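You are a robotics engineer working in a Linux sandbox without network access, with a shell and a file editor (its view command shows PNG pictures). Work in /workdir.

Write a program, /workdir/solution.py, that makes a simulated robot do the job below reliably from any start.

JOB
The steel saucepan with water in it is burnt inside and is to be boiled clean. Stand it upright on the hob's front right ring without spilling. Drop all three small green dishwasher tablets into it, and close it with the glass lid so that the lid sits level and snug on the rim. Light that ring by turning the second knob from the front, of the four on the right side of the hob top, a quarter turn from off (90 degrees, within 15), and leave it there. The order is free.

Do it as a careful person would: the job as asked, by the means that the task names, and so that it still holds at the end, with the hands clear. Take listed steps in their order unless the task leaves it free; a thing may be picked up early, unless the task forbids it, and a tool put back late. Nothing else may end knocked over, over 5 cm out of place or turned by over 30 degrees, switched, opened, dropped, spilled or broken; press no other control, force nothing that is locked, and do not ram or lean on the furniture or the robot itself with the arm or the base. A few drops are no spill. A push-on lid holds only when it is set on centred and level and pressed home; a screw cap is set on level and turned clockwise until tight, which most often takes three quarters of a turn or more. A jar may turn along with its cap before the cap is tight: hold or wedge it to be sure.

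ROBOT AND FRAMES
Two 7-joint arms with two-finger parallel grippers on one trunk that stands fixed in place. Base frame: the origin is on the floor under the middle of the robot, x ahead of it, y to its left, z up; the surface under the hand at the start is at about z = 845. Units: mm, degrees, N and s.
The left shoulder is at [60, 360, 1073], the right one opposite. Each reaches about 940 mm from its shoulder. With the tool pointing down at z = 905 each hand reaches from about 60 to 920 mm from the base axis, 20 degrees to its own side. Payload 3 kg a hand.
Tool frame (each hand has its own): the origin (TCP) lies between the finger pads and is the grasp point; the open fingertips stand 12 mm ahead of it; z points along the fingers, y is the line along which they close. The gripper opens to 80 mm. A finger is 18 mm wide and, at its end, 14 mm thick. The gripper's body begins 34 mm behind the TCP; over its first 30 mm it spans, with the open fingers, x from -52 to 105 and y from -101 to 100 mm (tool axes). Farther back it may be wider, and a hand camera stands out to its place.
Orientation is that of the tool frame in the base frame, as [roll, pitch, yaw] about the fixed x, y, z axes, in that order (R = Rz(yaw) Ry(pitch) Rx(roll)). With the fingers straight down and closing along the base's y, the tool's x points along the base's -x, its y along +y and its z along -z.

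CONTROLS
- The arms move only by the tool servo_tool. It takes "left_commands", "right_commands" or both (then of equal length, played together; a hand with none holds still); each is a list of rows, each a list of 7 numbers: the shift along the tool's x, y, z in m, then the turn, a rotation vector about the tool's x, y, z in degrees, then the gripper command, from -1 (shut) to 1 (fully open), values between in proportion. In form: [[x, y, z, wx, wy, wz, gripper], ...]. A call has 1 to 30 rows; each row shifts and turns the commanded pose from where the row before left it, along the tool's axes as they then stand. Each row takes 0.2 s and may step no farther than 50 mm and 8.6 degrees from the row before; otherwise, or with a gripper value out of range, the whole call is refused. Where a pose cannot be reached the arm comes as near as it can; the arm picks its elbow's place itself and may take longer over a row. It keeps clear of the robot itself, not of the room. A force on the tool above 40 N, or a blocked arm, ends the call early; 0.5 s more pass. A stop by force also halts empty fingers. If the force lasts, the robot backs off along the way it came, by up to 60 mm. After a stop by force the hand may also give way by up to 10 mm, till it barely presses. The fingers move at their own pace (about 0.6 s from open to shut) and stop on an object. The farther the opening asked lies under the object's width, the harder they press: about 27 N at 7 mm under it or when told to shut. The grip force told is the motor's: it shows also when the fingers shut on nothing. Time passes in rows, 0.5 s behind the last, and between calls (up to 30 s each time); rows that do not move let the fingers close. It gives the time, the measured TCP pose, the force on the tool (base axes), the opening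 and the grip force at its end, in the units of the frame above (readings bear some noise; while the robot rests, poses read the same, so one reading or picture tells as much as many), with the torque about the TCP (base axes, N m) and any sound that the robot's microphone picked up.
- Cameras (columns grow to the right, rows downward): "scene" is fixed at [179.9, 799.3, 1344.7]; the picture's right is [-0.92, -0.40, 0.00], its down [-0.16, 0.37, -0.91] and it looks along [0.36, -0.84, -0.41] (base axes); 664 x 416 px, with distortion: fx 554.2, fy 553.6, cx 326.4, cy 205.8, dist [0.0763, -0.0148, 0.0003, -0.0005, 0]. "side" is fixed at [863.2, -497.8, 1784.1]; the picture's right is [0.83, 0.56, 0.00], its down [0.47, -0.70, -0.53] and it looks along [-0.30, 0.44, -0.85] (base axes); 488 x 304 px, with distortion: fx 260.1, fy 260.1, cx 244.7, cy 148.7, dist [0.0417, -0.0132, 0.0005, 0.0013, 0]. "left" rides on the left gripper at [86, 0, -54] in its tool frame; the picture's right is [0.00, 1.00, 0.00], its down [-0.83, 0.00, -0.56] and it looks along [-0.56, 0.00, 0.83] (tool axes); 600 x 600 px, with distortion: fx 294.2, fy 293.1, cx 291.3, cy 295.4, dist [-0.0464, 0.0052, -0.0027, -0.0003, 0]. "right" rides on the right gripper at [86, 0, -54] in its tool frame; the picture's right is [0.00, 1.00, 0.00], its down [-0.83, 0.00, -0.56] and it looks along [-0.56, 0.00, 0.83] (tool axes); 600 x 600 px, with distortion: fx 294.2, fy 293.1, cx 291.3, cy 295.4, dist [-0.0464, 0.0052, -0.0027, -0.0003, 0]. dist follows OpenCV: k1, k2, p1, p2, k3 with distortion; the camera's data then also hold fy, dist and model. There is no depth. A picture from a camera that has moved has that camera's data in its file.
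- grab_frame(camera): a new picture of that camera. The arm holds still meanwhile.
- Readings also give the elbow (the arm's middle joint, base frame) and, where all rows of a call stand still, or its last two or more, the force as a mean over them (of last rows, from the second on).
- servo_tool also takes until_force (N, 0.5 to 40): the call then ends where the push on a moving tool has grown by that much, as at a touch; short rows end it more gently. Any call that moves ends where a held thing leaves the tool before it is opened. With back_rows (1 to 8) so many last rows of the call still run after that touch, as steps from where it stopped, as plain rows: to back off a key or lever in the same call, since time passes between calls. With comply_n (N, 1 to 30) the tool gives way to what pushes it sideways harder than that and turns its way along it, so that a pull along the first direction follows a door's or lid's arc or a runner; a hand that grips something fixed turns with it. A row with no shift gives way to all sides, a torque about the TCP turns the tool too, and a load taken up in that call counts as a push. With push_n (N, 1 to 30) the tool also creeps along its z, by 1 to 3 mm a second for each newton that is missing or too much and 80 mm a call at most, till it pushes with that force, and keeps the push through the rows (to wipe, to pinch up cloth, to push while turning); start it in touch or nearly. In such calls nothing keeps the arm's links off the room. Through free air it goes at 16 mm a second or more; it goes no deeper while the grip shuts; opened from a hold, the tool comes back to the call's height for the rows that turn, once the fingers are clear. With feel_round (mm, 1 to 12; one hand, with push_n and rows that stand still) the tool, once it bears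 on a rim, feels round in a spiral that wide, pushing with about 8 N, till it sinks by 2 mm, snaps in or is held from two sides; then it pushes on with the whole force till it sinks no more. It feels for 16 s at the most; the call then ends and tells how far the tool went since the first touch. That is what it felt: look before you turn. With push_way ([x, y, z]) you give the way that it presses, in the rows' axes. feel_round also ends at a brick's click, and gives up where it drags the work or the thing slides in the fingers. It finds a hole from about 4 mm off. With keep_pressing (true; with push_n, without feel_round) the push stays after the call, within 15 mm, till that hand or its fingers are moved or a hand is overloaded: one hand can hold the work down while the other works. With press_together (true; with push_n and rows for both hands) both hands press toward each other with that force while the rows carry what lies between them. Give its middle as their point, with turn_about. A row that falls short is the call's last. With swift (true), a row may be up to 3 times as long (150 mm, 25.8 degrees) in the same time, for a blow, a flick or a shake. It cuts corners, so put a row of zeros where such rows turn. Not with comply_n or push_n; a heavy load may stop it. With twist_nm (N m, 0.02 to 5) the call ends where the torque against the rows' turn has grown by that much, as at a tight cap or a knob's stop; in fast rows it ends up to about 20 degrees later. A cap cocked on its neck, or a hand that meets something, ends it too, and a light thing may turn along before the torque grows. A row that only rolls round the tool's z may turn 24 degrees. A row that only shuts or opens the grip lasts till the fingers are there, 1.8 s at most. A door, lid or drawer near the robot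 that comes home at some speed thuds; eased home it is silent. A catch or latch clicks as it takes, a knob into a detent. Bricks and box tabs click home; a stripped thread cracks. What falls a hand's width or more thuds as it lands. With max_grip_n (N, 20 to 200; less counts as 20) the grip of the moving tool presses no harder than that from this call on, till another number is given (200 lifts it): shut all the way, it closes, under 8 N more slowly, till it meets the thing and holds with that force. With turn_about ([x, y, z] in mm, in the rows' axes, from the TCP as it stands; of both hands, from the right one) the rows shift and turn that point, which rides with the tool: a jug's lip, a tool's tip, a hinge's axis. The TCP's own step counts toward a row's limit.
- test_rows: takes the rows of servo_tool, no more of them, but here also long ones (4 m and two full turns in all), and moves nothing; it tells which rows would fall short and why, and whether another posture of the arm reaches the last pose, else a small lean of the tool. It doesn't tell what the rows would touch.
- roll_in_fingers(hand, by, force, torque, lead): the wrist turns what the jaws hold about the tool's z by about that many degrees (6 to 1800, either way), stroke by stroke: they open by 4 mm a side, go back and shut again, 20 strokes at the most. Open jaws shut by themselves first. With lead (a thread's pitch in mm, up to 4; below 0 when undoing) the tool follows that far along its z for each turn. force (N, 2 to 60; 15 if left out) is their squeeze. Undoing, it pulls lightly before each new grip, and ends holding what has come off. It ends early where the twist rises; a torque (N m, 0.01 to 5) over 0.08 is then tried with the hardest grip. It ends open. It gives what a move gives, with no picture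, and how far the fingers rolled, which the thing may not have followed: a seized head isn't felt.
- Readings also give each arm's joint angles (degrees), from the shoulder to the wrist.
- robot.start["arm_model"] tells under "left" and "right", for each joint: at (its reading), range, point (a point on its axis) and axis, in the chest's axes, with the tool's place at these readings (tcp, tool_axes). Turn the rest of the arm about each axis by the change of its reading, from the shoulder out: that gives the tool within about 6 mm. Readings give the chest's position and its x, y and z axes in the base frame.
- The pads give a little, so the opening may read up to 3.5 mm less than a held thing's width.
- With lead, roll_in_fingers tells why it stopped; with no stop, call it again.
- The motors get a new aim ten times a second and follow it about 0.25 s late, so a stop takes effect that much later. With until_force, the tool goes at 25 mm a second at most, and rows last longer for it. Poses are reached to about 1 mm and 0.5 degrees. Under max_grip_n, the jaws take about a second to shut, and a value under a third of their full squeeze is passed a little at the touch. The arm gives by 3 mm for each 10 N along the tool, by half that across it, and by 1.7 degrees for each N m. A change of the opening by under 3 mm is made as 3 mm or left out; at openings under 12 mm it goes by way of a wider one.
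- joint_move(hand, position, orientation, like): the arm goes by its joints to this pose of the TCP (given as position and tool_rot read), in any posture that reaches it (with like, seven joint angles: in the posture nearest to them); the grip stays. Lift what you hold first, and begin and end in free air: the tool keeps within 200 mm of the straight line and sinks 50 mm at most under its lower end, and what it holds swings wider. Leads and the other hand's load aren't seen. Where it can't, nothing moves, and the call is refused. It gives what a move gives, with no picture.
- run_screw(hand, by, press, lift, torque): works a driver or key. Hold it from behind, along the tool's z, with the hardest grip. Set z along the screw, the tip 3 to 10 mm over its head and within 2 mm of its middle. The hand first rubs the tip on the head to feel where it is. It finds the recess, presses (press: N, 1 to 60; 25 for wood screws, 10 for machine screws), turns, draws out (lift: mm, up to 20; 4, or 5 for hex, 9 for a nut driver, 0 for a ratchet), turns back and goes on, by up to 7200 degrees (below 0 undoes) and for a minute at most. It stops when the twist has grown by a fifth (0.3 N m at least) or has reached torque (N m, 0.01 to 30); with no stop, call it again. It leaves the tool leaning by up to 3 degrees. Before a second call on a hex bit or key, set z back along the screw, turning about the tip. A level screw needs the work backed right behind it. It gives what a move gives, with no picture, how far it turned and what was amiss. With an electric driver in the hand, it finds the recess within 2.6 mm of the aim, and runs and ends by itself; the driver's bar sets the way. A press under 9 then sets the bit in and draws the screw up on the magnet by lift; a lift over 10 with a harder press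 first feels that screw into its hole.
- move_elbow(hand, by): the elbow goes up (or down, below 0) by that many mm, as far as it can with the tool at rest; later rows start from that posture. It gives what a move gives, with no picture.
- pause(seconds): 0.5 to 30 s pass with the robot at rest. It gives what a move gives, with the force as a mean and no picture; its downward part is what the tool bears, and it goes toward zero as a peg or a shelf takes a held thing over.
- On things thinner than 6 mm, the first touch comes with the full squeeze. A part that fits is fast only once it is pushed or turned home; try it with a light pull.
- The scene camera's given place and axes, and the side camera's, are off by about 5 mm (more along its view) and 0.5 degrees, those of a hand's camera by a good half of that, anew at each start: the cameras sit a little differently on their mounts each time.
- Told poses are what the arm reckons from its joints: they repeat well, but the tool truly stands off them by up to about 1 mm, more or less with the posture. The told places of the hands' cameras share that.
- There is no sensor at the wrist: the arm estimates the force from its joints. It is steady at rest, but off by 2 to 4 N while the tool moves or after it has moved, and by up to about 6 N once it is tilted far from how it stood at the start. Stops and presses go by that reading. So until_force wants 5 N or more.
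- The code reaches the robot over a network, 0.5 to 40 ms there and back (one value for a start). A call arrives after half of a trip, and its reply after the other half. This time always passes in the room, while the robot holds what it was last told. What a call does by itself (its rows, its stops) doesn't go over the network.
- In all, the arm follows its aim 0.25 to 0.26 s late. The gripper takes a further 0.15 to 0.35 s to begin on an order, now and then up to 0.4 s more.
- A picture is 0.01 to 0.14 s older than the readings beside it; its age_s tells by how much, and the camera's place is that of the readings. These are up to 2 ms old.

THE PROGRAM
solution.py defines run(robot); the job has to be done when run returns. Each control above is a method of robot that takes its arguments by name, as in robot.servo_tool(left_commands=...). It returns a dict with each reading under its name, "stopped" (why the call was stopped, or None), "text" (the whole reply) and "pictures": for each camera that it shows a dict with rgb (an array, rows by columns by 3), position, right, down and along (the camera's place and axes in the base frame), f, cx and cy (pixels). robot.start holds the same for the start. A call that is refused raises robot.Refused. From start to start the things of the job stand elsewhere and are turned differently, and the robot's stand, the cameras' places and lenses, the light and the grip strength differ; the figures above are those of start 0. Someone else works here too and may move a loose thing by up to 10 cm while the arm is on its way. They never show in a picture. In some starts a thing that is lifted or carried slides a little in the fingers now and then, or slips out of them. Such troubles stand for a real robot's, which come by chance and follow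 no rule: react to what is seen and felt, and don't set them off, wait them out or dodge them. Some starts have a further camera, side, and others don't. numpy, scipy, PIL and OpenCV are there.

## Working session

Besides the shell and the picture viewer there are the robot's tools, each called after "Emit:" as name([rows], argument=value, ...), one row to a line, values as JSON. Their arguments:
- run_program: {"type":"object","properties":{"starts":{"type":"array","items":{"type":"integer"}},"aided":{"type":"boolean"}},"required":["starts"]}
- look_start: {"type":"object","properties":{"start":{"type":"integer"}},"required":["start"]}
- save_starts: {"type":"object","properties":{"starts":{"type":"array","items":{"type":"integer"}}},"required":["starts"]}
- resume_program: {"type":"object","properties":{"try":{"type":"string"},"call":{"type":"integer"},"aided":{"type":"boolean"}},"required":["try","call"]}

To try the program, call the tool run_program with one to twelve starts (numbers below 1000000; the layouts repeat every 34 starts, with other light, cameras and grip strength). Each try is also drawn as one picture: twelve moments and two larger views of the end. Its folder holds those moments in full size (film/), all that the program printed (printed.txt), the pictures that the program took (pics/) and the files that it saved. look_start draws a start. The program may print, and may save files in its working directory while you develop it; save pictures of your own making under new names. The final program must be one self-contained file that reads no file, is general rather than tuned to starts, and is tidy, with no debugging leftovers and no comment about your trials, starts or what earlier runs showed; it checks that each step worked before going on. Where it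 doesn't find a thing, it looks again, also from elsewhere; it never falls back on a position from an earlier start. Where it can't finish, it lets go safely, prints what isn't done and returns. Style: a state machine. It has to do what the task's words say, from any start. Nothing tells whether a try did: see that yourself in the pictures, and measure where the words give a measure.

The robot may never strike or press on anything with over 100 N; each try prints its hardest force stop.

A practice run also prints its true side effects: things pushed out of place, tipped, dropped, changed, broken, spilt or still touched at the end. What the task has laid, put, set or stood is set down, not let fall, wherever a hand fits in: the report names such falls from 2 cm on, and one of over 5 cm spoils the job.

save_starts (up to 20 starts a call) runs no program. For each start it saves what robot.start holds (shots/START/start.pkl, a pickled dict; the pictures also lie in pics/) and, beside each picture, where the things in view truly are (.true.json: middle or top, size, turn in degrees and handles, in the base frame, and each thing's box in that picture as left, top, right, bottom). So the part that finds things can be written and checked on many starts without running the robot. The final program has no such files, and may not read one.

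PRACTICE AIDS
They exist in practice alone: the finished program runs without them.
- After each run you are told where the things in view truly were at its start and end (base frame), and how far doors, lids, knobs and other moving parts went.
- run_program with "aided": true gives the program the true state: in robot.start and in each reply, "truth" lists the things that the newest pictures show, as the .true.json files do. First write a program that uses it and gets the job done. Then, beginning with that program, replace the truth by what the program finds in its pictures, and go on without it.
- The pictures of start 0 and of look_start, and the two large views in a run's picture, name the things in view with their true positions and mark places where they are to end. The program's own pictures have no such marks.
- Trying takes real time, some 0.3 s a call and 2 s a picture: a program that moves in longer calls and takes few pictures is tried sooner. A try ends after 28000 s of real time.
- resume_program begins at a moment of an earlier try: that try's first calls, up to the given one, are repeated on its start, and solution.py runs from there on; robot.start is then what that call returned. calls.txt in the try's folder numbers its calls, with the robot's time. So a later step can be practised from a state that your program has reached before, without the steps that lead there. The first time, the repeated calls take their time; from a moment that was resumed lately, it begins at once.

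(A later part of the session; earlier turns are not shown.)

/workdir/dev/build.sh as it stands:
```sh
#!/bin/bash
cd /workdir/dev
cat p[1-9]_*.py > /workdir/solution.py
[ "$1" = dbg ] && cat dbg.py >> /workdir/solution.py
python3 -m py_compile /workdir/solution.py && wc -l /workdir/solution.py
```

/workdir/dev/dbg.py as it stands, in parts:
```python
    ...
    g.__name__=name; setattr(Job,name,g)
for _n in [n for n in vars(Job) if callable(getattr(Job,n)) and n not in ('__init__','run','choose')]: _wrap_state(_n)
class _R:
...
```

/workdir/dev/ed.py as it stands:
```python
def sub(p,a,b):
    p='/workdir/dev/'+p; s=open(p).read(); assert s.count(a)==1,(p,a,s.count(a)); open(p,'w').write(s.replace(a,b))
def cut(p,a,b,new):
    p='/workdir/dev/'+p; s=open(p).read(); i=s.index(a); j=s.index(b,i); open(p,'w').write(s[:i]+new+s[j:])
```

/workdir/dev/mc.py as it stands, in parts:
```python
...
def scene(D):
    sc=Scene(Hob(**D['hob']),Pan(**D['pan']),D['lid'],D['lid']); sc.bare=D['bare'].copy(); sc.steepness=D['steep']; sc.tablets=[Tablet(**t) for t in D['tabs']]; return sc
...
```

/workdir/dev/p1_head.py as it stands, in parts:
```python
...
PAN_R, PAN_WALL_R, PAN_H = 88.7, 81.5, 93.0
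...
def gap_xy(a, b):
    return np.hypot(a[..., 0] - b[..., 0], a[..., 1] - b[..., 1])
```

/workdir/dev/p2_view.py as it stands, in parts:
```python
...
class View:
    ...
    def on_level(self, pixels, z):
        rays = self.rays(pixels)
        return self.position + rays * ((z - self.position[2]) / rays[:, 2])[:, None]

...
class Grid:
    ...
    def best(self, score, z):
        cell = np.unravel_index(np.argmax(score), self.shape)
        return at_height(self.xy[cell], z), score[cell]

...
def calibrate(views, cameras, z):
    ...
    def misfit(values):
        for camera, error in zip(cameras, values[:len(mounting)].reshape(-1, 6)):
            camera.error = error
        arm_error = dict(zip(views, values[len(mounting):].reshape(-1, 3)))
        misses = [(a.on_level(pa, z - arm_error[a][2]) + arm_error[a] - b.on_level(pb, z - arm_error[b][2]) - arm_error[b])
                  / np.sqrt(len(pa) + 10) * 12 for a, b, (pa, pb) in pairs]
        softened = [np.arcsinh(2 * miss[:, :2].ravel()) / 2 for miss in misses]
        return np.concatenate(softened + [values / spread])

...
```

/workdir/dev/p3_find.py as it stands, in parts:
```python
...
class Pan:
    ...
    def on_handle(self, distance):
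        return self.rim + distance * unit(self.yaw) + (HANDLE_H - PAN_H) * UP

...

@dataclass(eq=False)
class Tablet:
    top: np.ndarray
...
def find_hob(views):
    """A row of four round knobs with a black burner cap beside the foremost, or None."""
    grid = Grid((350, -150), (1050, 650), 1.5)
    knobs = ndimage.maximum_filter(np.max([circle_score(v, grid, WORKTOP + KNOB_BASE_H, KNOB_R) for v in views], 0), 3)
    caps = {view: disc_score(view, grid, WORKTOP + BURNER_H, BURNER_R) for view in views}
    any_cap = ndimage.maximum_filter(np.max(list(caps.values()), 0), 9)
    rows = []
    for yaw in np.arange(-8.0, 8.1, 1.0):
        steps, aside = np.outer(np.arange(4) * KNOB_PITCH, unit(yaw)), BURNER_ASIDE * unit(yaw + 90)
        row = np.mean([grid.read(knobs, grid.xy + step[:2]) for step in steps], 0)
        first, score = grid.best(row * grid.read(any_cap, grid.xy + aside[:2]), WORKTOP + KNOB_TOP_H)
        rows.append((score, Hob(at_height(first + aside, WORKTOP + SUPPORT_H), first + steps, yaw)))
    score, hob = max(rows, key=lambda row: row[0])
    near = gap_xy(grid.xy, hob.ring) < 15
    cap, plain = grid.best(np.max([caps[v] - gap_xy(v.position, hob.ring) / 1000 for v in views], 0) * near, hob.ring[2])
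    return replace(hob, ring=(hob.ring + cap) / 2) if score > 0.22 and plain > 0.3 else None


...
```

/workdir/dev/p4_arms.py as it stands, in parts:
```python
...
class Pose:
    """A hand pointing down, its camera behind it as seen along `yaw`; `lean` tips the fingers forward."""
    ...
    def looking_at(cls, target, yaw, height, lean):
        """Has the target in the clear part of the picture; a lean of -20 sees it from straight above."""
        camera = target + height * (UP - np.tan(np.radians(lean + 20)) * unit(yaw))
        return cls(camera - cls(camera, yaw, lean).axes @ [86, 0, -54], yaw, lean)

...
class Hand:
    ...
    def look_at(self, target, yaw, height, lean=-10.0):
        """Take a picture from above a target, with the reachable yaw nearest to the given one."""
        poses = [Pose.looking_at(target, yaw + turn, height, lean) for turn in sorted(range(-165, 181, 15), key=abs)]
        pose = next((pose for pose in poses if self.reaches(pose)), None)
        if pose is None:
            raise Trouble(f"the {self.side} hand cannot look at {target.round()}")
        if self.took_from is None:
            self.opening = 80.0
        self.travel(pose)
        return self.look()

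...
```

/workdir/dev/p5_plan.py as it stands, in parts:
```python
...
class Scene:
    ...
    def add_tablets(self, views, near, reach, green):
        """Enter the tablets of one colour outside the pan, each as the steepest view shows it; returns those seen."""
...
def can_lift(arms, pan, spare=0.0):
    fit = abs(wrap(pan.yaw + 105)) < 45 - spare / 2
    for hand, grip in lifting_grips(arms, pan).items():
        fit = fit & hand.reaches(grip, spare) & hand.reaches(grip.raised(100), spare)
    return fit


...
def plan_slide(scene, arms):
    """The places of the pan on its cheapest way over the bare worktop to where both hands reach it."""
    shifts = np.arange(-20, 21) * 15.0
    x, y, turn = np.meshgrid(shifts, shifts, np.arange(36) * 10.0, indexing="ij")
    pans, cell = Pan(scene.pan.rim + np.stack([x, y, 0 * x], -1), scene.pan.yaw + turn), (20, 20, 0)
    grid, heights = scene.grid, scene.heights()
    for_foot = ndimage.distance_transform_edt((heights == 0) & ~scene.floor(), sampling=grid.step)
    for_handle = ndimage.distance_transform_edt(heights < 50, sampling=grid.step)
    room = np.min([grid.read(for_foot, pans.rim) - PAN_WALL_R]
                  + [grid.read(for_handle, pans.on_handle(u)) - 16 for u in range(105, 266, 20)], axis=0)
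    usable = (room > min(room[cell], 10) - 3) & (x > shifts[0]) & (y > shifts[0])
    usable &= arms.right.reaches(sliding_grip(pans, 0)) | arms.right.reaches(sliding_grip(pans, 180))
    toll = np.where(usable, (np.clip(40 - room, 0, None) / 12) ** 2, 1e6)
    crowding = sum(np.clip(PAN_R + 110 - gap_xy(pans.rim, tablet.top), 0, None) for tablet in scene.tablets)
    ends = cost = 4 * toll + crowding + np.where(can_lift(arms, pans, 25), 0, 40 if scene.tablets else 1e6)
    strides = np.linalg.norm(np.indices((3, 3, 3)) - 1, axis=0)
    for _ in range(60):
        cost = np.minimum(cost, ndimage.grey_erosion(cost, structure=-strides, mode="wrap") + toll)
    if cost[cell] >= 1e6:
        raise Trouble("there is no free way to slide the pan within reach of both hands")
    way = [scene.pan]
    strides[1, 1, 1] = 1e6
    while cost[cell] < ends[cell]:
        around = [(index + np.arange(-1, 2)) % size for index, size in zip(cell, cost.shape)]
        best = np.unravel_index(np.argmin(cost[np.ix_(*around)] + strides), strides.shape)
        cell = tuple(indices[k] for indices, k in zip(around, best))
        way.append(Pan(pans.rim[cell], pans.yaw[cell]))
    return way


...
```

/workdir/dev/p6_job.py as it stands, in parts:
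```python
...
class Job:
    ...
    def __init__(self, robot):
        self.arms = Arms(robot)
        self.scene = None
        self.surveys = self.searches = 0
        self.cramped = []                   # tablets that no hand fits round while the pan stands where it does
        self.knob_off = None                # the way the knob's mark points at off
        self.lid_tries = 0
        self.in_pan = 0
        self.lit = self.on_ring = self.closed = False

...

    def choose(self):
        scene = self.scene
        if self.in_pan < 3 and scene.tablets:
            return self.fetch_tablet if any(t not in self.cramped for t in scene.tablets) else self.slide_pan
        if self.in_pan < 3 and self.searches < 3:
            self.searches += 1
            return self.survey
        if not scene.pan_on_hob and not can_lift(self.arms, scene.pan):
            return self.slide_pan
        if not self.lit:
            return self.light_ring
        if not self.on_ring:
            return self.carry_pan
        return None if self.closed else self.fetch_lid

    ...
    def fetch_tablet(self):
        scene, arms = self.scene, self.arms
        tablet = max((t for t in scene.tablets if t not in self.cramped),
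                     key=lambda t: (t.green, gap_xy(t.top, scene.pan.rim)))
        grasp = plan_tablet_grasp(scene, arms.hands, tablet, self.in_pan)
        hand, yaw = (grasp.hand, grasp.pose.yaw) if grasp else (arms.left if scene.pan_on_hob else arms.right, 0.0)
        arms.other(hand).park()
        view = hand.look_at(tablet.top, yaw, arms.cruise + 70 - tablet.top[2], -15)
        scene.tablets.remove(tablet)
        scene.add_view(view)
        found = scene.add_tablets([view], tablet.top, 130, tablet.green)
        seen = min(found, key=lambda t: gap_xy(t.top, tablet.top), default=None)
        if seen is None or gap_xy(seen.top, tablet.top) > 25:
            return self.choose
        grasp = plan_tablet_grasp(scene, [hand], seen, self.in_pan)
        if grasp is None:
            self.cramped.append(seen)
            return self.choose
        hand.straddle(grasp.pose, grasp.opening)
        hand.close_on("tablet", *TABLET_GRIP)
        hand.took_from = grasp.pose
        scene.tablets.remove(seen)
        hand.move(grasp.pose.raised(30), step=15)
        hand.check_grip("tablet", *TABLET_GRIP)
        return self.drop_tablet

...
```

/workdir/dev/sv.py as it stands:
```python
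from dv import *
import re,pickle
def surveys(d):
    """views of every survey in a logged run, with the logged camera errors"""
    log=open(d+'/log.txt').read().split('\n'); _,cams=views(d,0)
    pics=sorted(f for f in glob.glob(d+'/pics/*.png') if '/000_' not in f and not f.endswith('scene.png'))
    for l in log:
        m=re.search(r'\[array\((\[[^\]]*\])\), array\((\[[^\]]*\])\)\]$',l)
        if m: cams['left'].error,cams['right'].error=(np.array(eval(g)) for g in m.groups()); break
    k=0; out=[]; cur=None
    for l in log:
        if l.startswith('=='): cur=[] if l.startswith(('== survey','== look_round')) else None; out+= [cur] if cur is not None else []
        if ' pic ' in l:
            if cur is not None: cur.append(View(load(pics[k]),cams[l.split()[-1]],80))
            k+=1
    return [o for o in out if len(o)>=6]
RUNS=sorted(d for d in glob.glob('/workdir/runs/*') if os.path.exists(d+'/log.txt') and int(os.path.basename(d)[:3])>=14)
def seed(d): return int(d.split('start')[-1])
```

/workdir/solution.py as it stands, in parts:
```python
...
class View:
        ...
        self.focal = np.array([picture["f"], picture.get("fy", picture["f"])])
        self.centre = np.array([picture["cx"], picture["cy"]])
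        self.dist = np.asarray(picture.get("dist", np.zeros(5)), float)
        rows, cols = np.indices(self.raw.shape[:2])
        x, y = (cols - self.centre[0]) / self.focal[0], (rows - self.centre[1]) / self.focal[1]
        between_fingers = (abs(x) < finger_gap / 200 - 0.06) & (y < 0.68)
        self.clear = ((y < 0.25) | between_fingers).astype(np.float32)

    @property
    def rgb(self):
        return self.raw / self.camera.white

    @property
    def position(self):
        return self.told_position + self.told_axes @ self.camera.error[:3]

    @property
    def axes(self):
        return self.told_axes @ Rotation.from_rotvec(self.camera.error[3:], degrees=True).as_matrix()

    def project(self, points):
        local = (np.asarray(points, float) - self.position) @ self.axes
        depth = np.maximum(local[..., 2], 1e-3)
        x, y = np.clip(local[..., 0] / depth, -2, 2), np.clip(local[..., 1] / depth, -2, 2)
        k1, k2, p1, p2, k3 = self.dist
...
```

View /tmp/m.png

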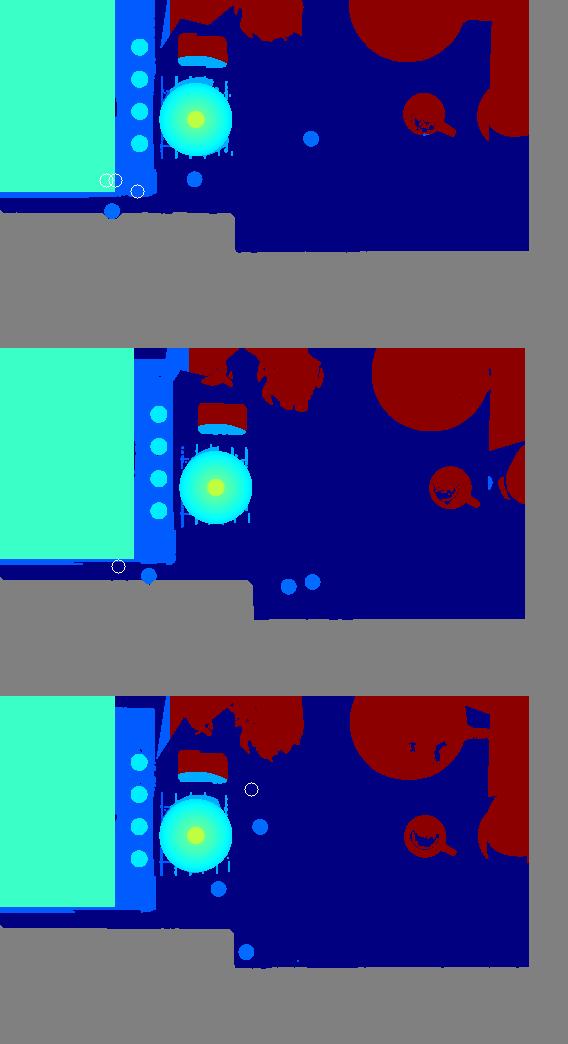

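```bash
cd /workdir/dev; python3 - <<'EOF'
from ed import *
sub('p5_plan.py','''    crowding = sum(np.clip(PAN_R + 110 - gap_xy(pans.rim, tablet.top), 0, None) for tablet in scene.tablets)
    ends = cost = 4 * toll + crowding + np.where(can_lift(arms, pans, 25), 0, 40 if scene.tablets else 1e6)
''','''    crowding = sum(np.clip(wanted - gap_xy(part, tablet.top), 0, None) for tablet in scene.tablets
                   for part, wanted in ((pans.rim, PAN_R + 110), (pans.on_handle(190), 130)))
    ends = cost = 4 * toll + 2 * crowding + np.where(can_lift(arms, pans, 25), 0, 100 if scene.tablets else 1e6)
''')
sub('p5_plan.py','''"""The places of the pan on its cheapest way over the bare worktop to where both hands reach it."""''',
'''"""The pan's cheapest way over the bare worktop, off the tablets and to where both hands reach it."""''')
sub('p4_arms.py','''        poses = [Pose.looking_at(target, yaw + turn, height, lean) for turn in sorted(range(-165, 181, 15), key=abs)]
''','''        poses = [Pose.looking_at(target, yaw + turn, height, lean + more)
                 for more in (0, 15, 30) for turn in sorted(range(-165, 181, 15), key=abs)]
''')
sub('p6_job.py','''        found = scene.add_tablets([view], tablet.top, 130, tablet.green)
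        seen = min(found, key=lambda t: gap_xy(t.top, tablet.top), default=None)
        if seen is None or gap_xy(seen.top, tablet.top) > 25:
            return self.choose
''','''        sightings = (t for green, reach in ((True, 130), (False, 25))
                     for t in scene.add_tablets([view], tablet.top, reach, green))
        seen = next((t for t in sightings if gap_xy(t.top, tablet.top) < 25), None)
        if seen is None:
            return self.choose
''')
EOF
time timeout 560 python3 mc.py
```

```text
1 ['slide1']
21 ['slide1']
5 ['slide1', 'slide1', 'slide1']
9 []
10 [('nohelp', [549.0, 232.0], 493, 493, [512.0, -260.0], -98), ('nohelp', [521.0, 176.0], 436, 436, [512.0, -260.0], -98), ('nohelp', [549.0, 253.0], 514, 514, [512.0, -260.0], -98)]
11 ['slide1']
13 []
15 []
4 ['slide1']
6 ['slide1', 'slide1', 'slide1', 'slide1']
7 []
8 ['slide1', 'slide1', 'slide1', 'slide1']
2 ['slide1', ('nohelp', [767.0, -110.0], 329, 329, [462.0, -231.0], -85)]
3 []
12 ['slide1', 'slide1', 'slide1']
14 ['slide1']
16 []
17 ['slide1']
18 []
20 ['slide1', ('nohelp', [454.0, 224.0], 496, 496, [600.0, -250.0], -90)]
22 ['slide1']
23 ['slide1', 'slide1', 'slide1']
0 []
Counter({'ok': 199, 'slide1': 26, 'nohelp': 5})
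real	2m32.280s
user	2m27.111s
sys	0m5.303s
```

```bash
cd /workdir/dev; python3 - <<'EOF'
from ed import *
sub('p6_job.py','''        self.cramped = []                   # tablets that no hand fits round while the pan stands where it does
''','''        self.cramped = []                   # places of tablets that no hand fits round while the pan stands as it does
''')
sub('p6_job.py','''    def choose(self):
        scene = self.scene
        if self.in_pan < 3 and scene.tablets:
            return self.fetch_tablet if any(t not in self.cramped for t in scene.tablets) else self.slide_pan
''','''    @property
    def free_tablets(self):
        return [t for t in self.scene.tablets if all(gap_xy(t.top, place) > 20 for place in self.cramped)]

    def choose(self):
        scene = self.scene
        if self.in_pan < 3 and scene.tablets:
            return self.fetch_tablet if self.free_tablets else self.slide_pan
''')
sub('p6_job.py','''        tablet = max((t for t in scene.tablets if t not in self.cramped),
                     key=lambda t: (t.green, gap_xy(t.top, scene.pan.rim)))
''','''        tablet = max(self.free_tablets, key=lambda t: (t.green, gap_xy(t.top, scene.pan.rim)))
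''')
sub('p6_job.py','self.cramped.append(seen)','self.cramped.append(seen.top)')
sub('dbg.py',"if callable(getattr(Job,n))","if callable(getattr(Job,n))")
EOF
./build.sh; awk 'length>120{print FILENAME": "FNR": "length}' p[1-9]_*.py; python3 -m pyflakes ../solution.py 2>&1 | head; for n in $(grep -oE "\b[A-Z][A-Z_]{2,}\b" p1_head.py | sort -u); do c=$(grep -cE "\b$n\b" ../solution.py); [ $c -lt 2 ] && echo unused $n; done; for n in $(grep -oP "(?<=def )\w+" ../solution.py | sort -u); do c=$(grep -cE "\b$n\b" ../solution.py); [ $c -lt 2 ] && echo unused $n; done
```

```text
1320 /workdir/solution.py
p2_view.py: 248: 123
p3_find.py: 52: 121
python3.13: No module named pyflakes
```

```bash
cd /workdir/dev; python3 - <<'EOF'
from ed import *
sub('p2_view.py','''        misses = [(a.on_level(pa, z - arm_error[a][2]) + arm_error[a] - b.on_level(pb, z - arm_error[b][2]) - arm_error[b])
                  / np.sqrt(len(pa) + 10) * 12 for a, b, (pa, pb) in pairs]
''','''
        def on_worktop(view, pixels):
            return view.on_level(pixels, z - arm_error[view][2]) + arm_error[view]
        misses = [(on_worktop(a, pa) - on_worktop(b, pb)) / np.sqrt(len(pa) + 10) * 12 for a, b, (pa, pb) in pairs]
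''')
sub('p3_find.py','''    cap, plain = grid.best(np.max([caps[v] - gap_xy(v.position, hob.ring) / 1000 for v in views], 0) * near, hob.ring[2])
''','''    nearest_first = [caps[view] - gap_xy(view.position, hob.ring) / 1000 for view in views]
    cap, plain = grid.best(np.max(nearest_first, 0) * near, hob.ring[2])
''')
sub('p3_find.py','''@dataclass(eq=False)
class Tablet:''','''@dataclass(eq=False)
class Tablet:''')
EOF
./build.sh dbg
```

```text
1365 /workdir/solution.py
```

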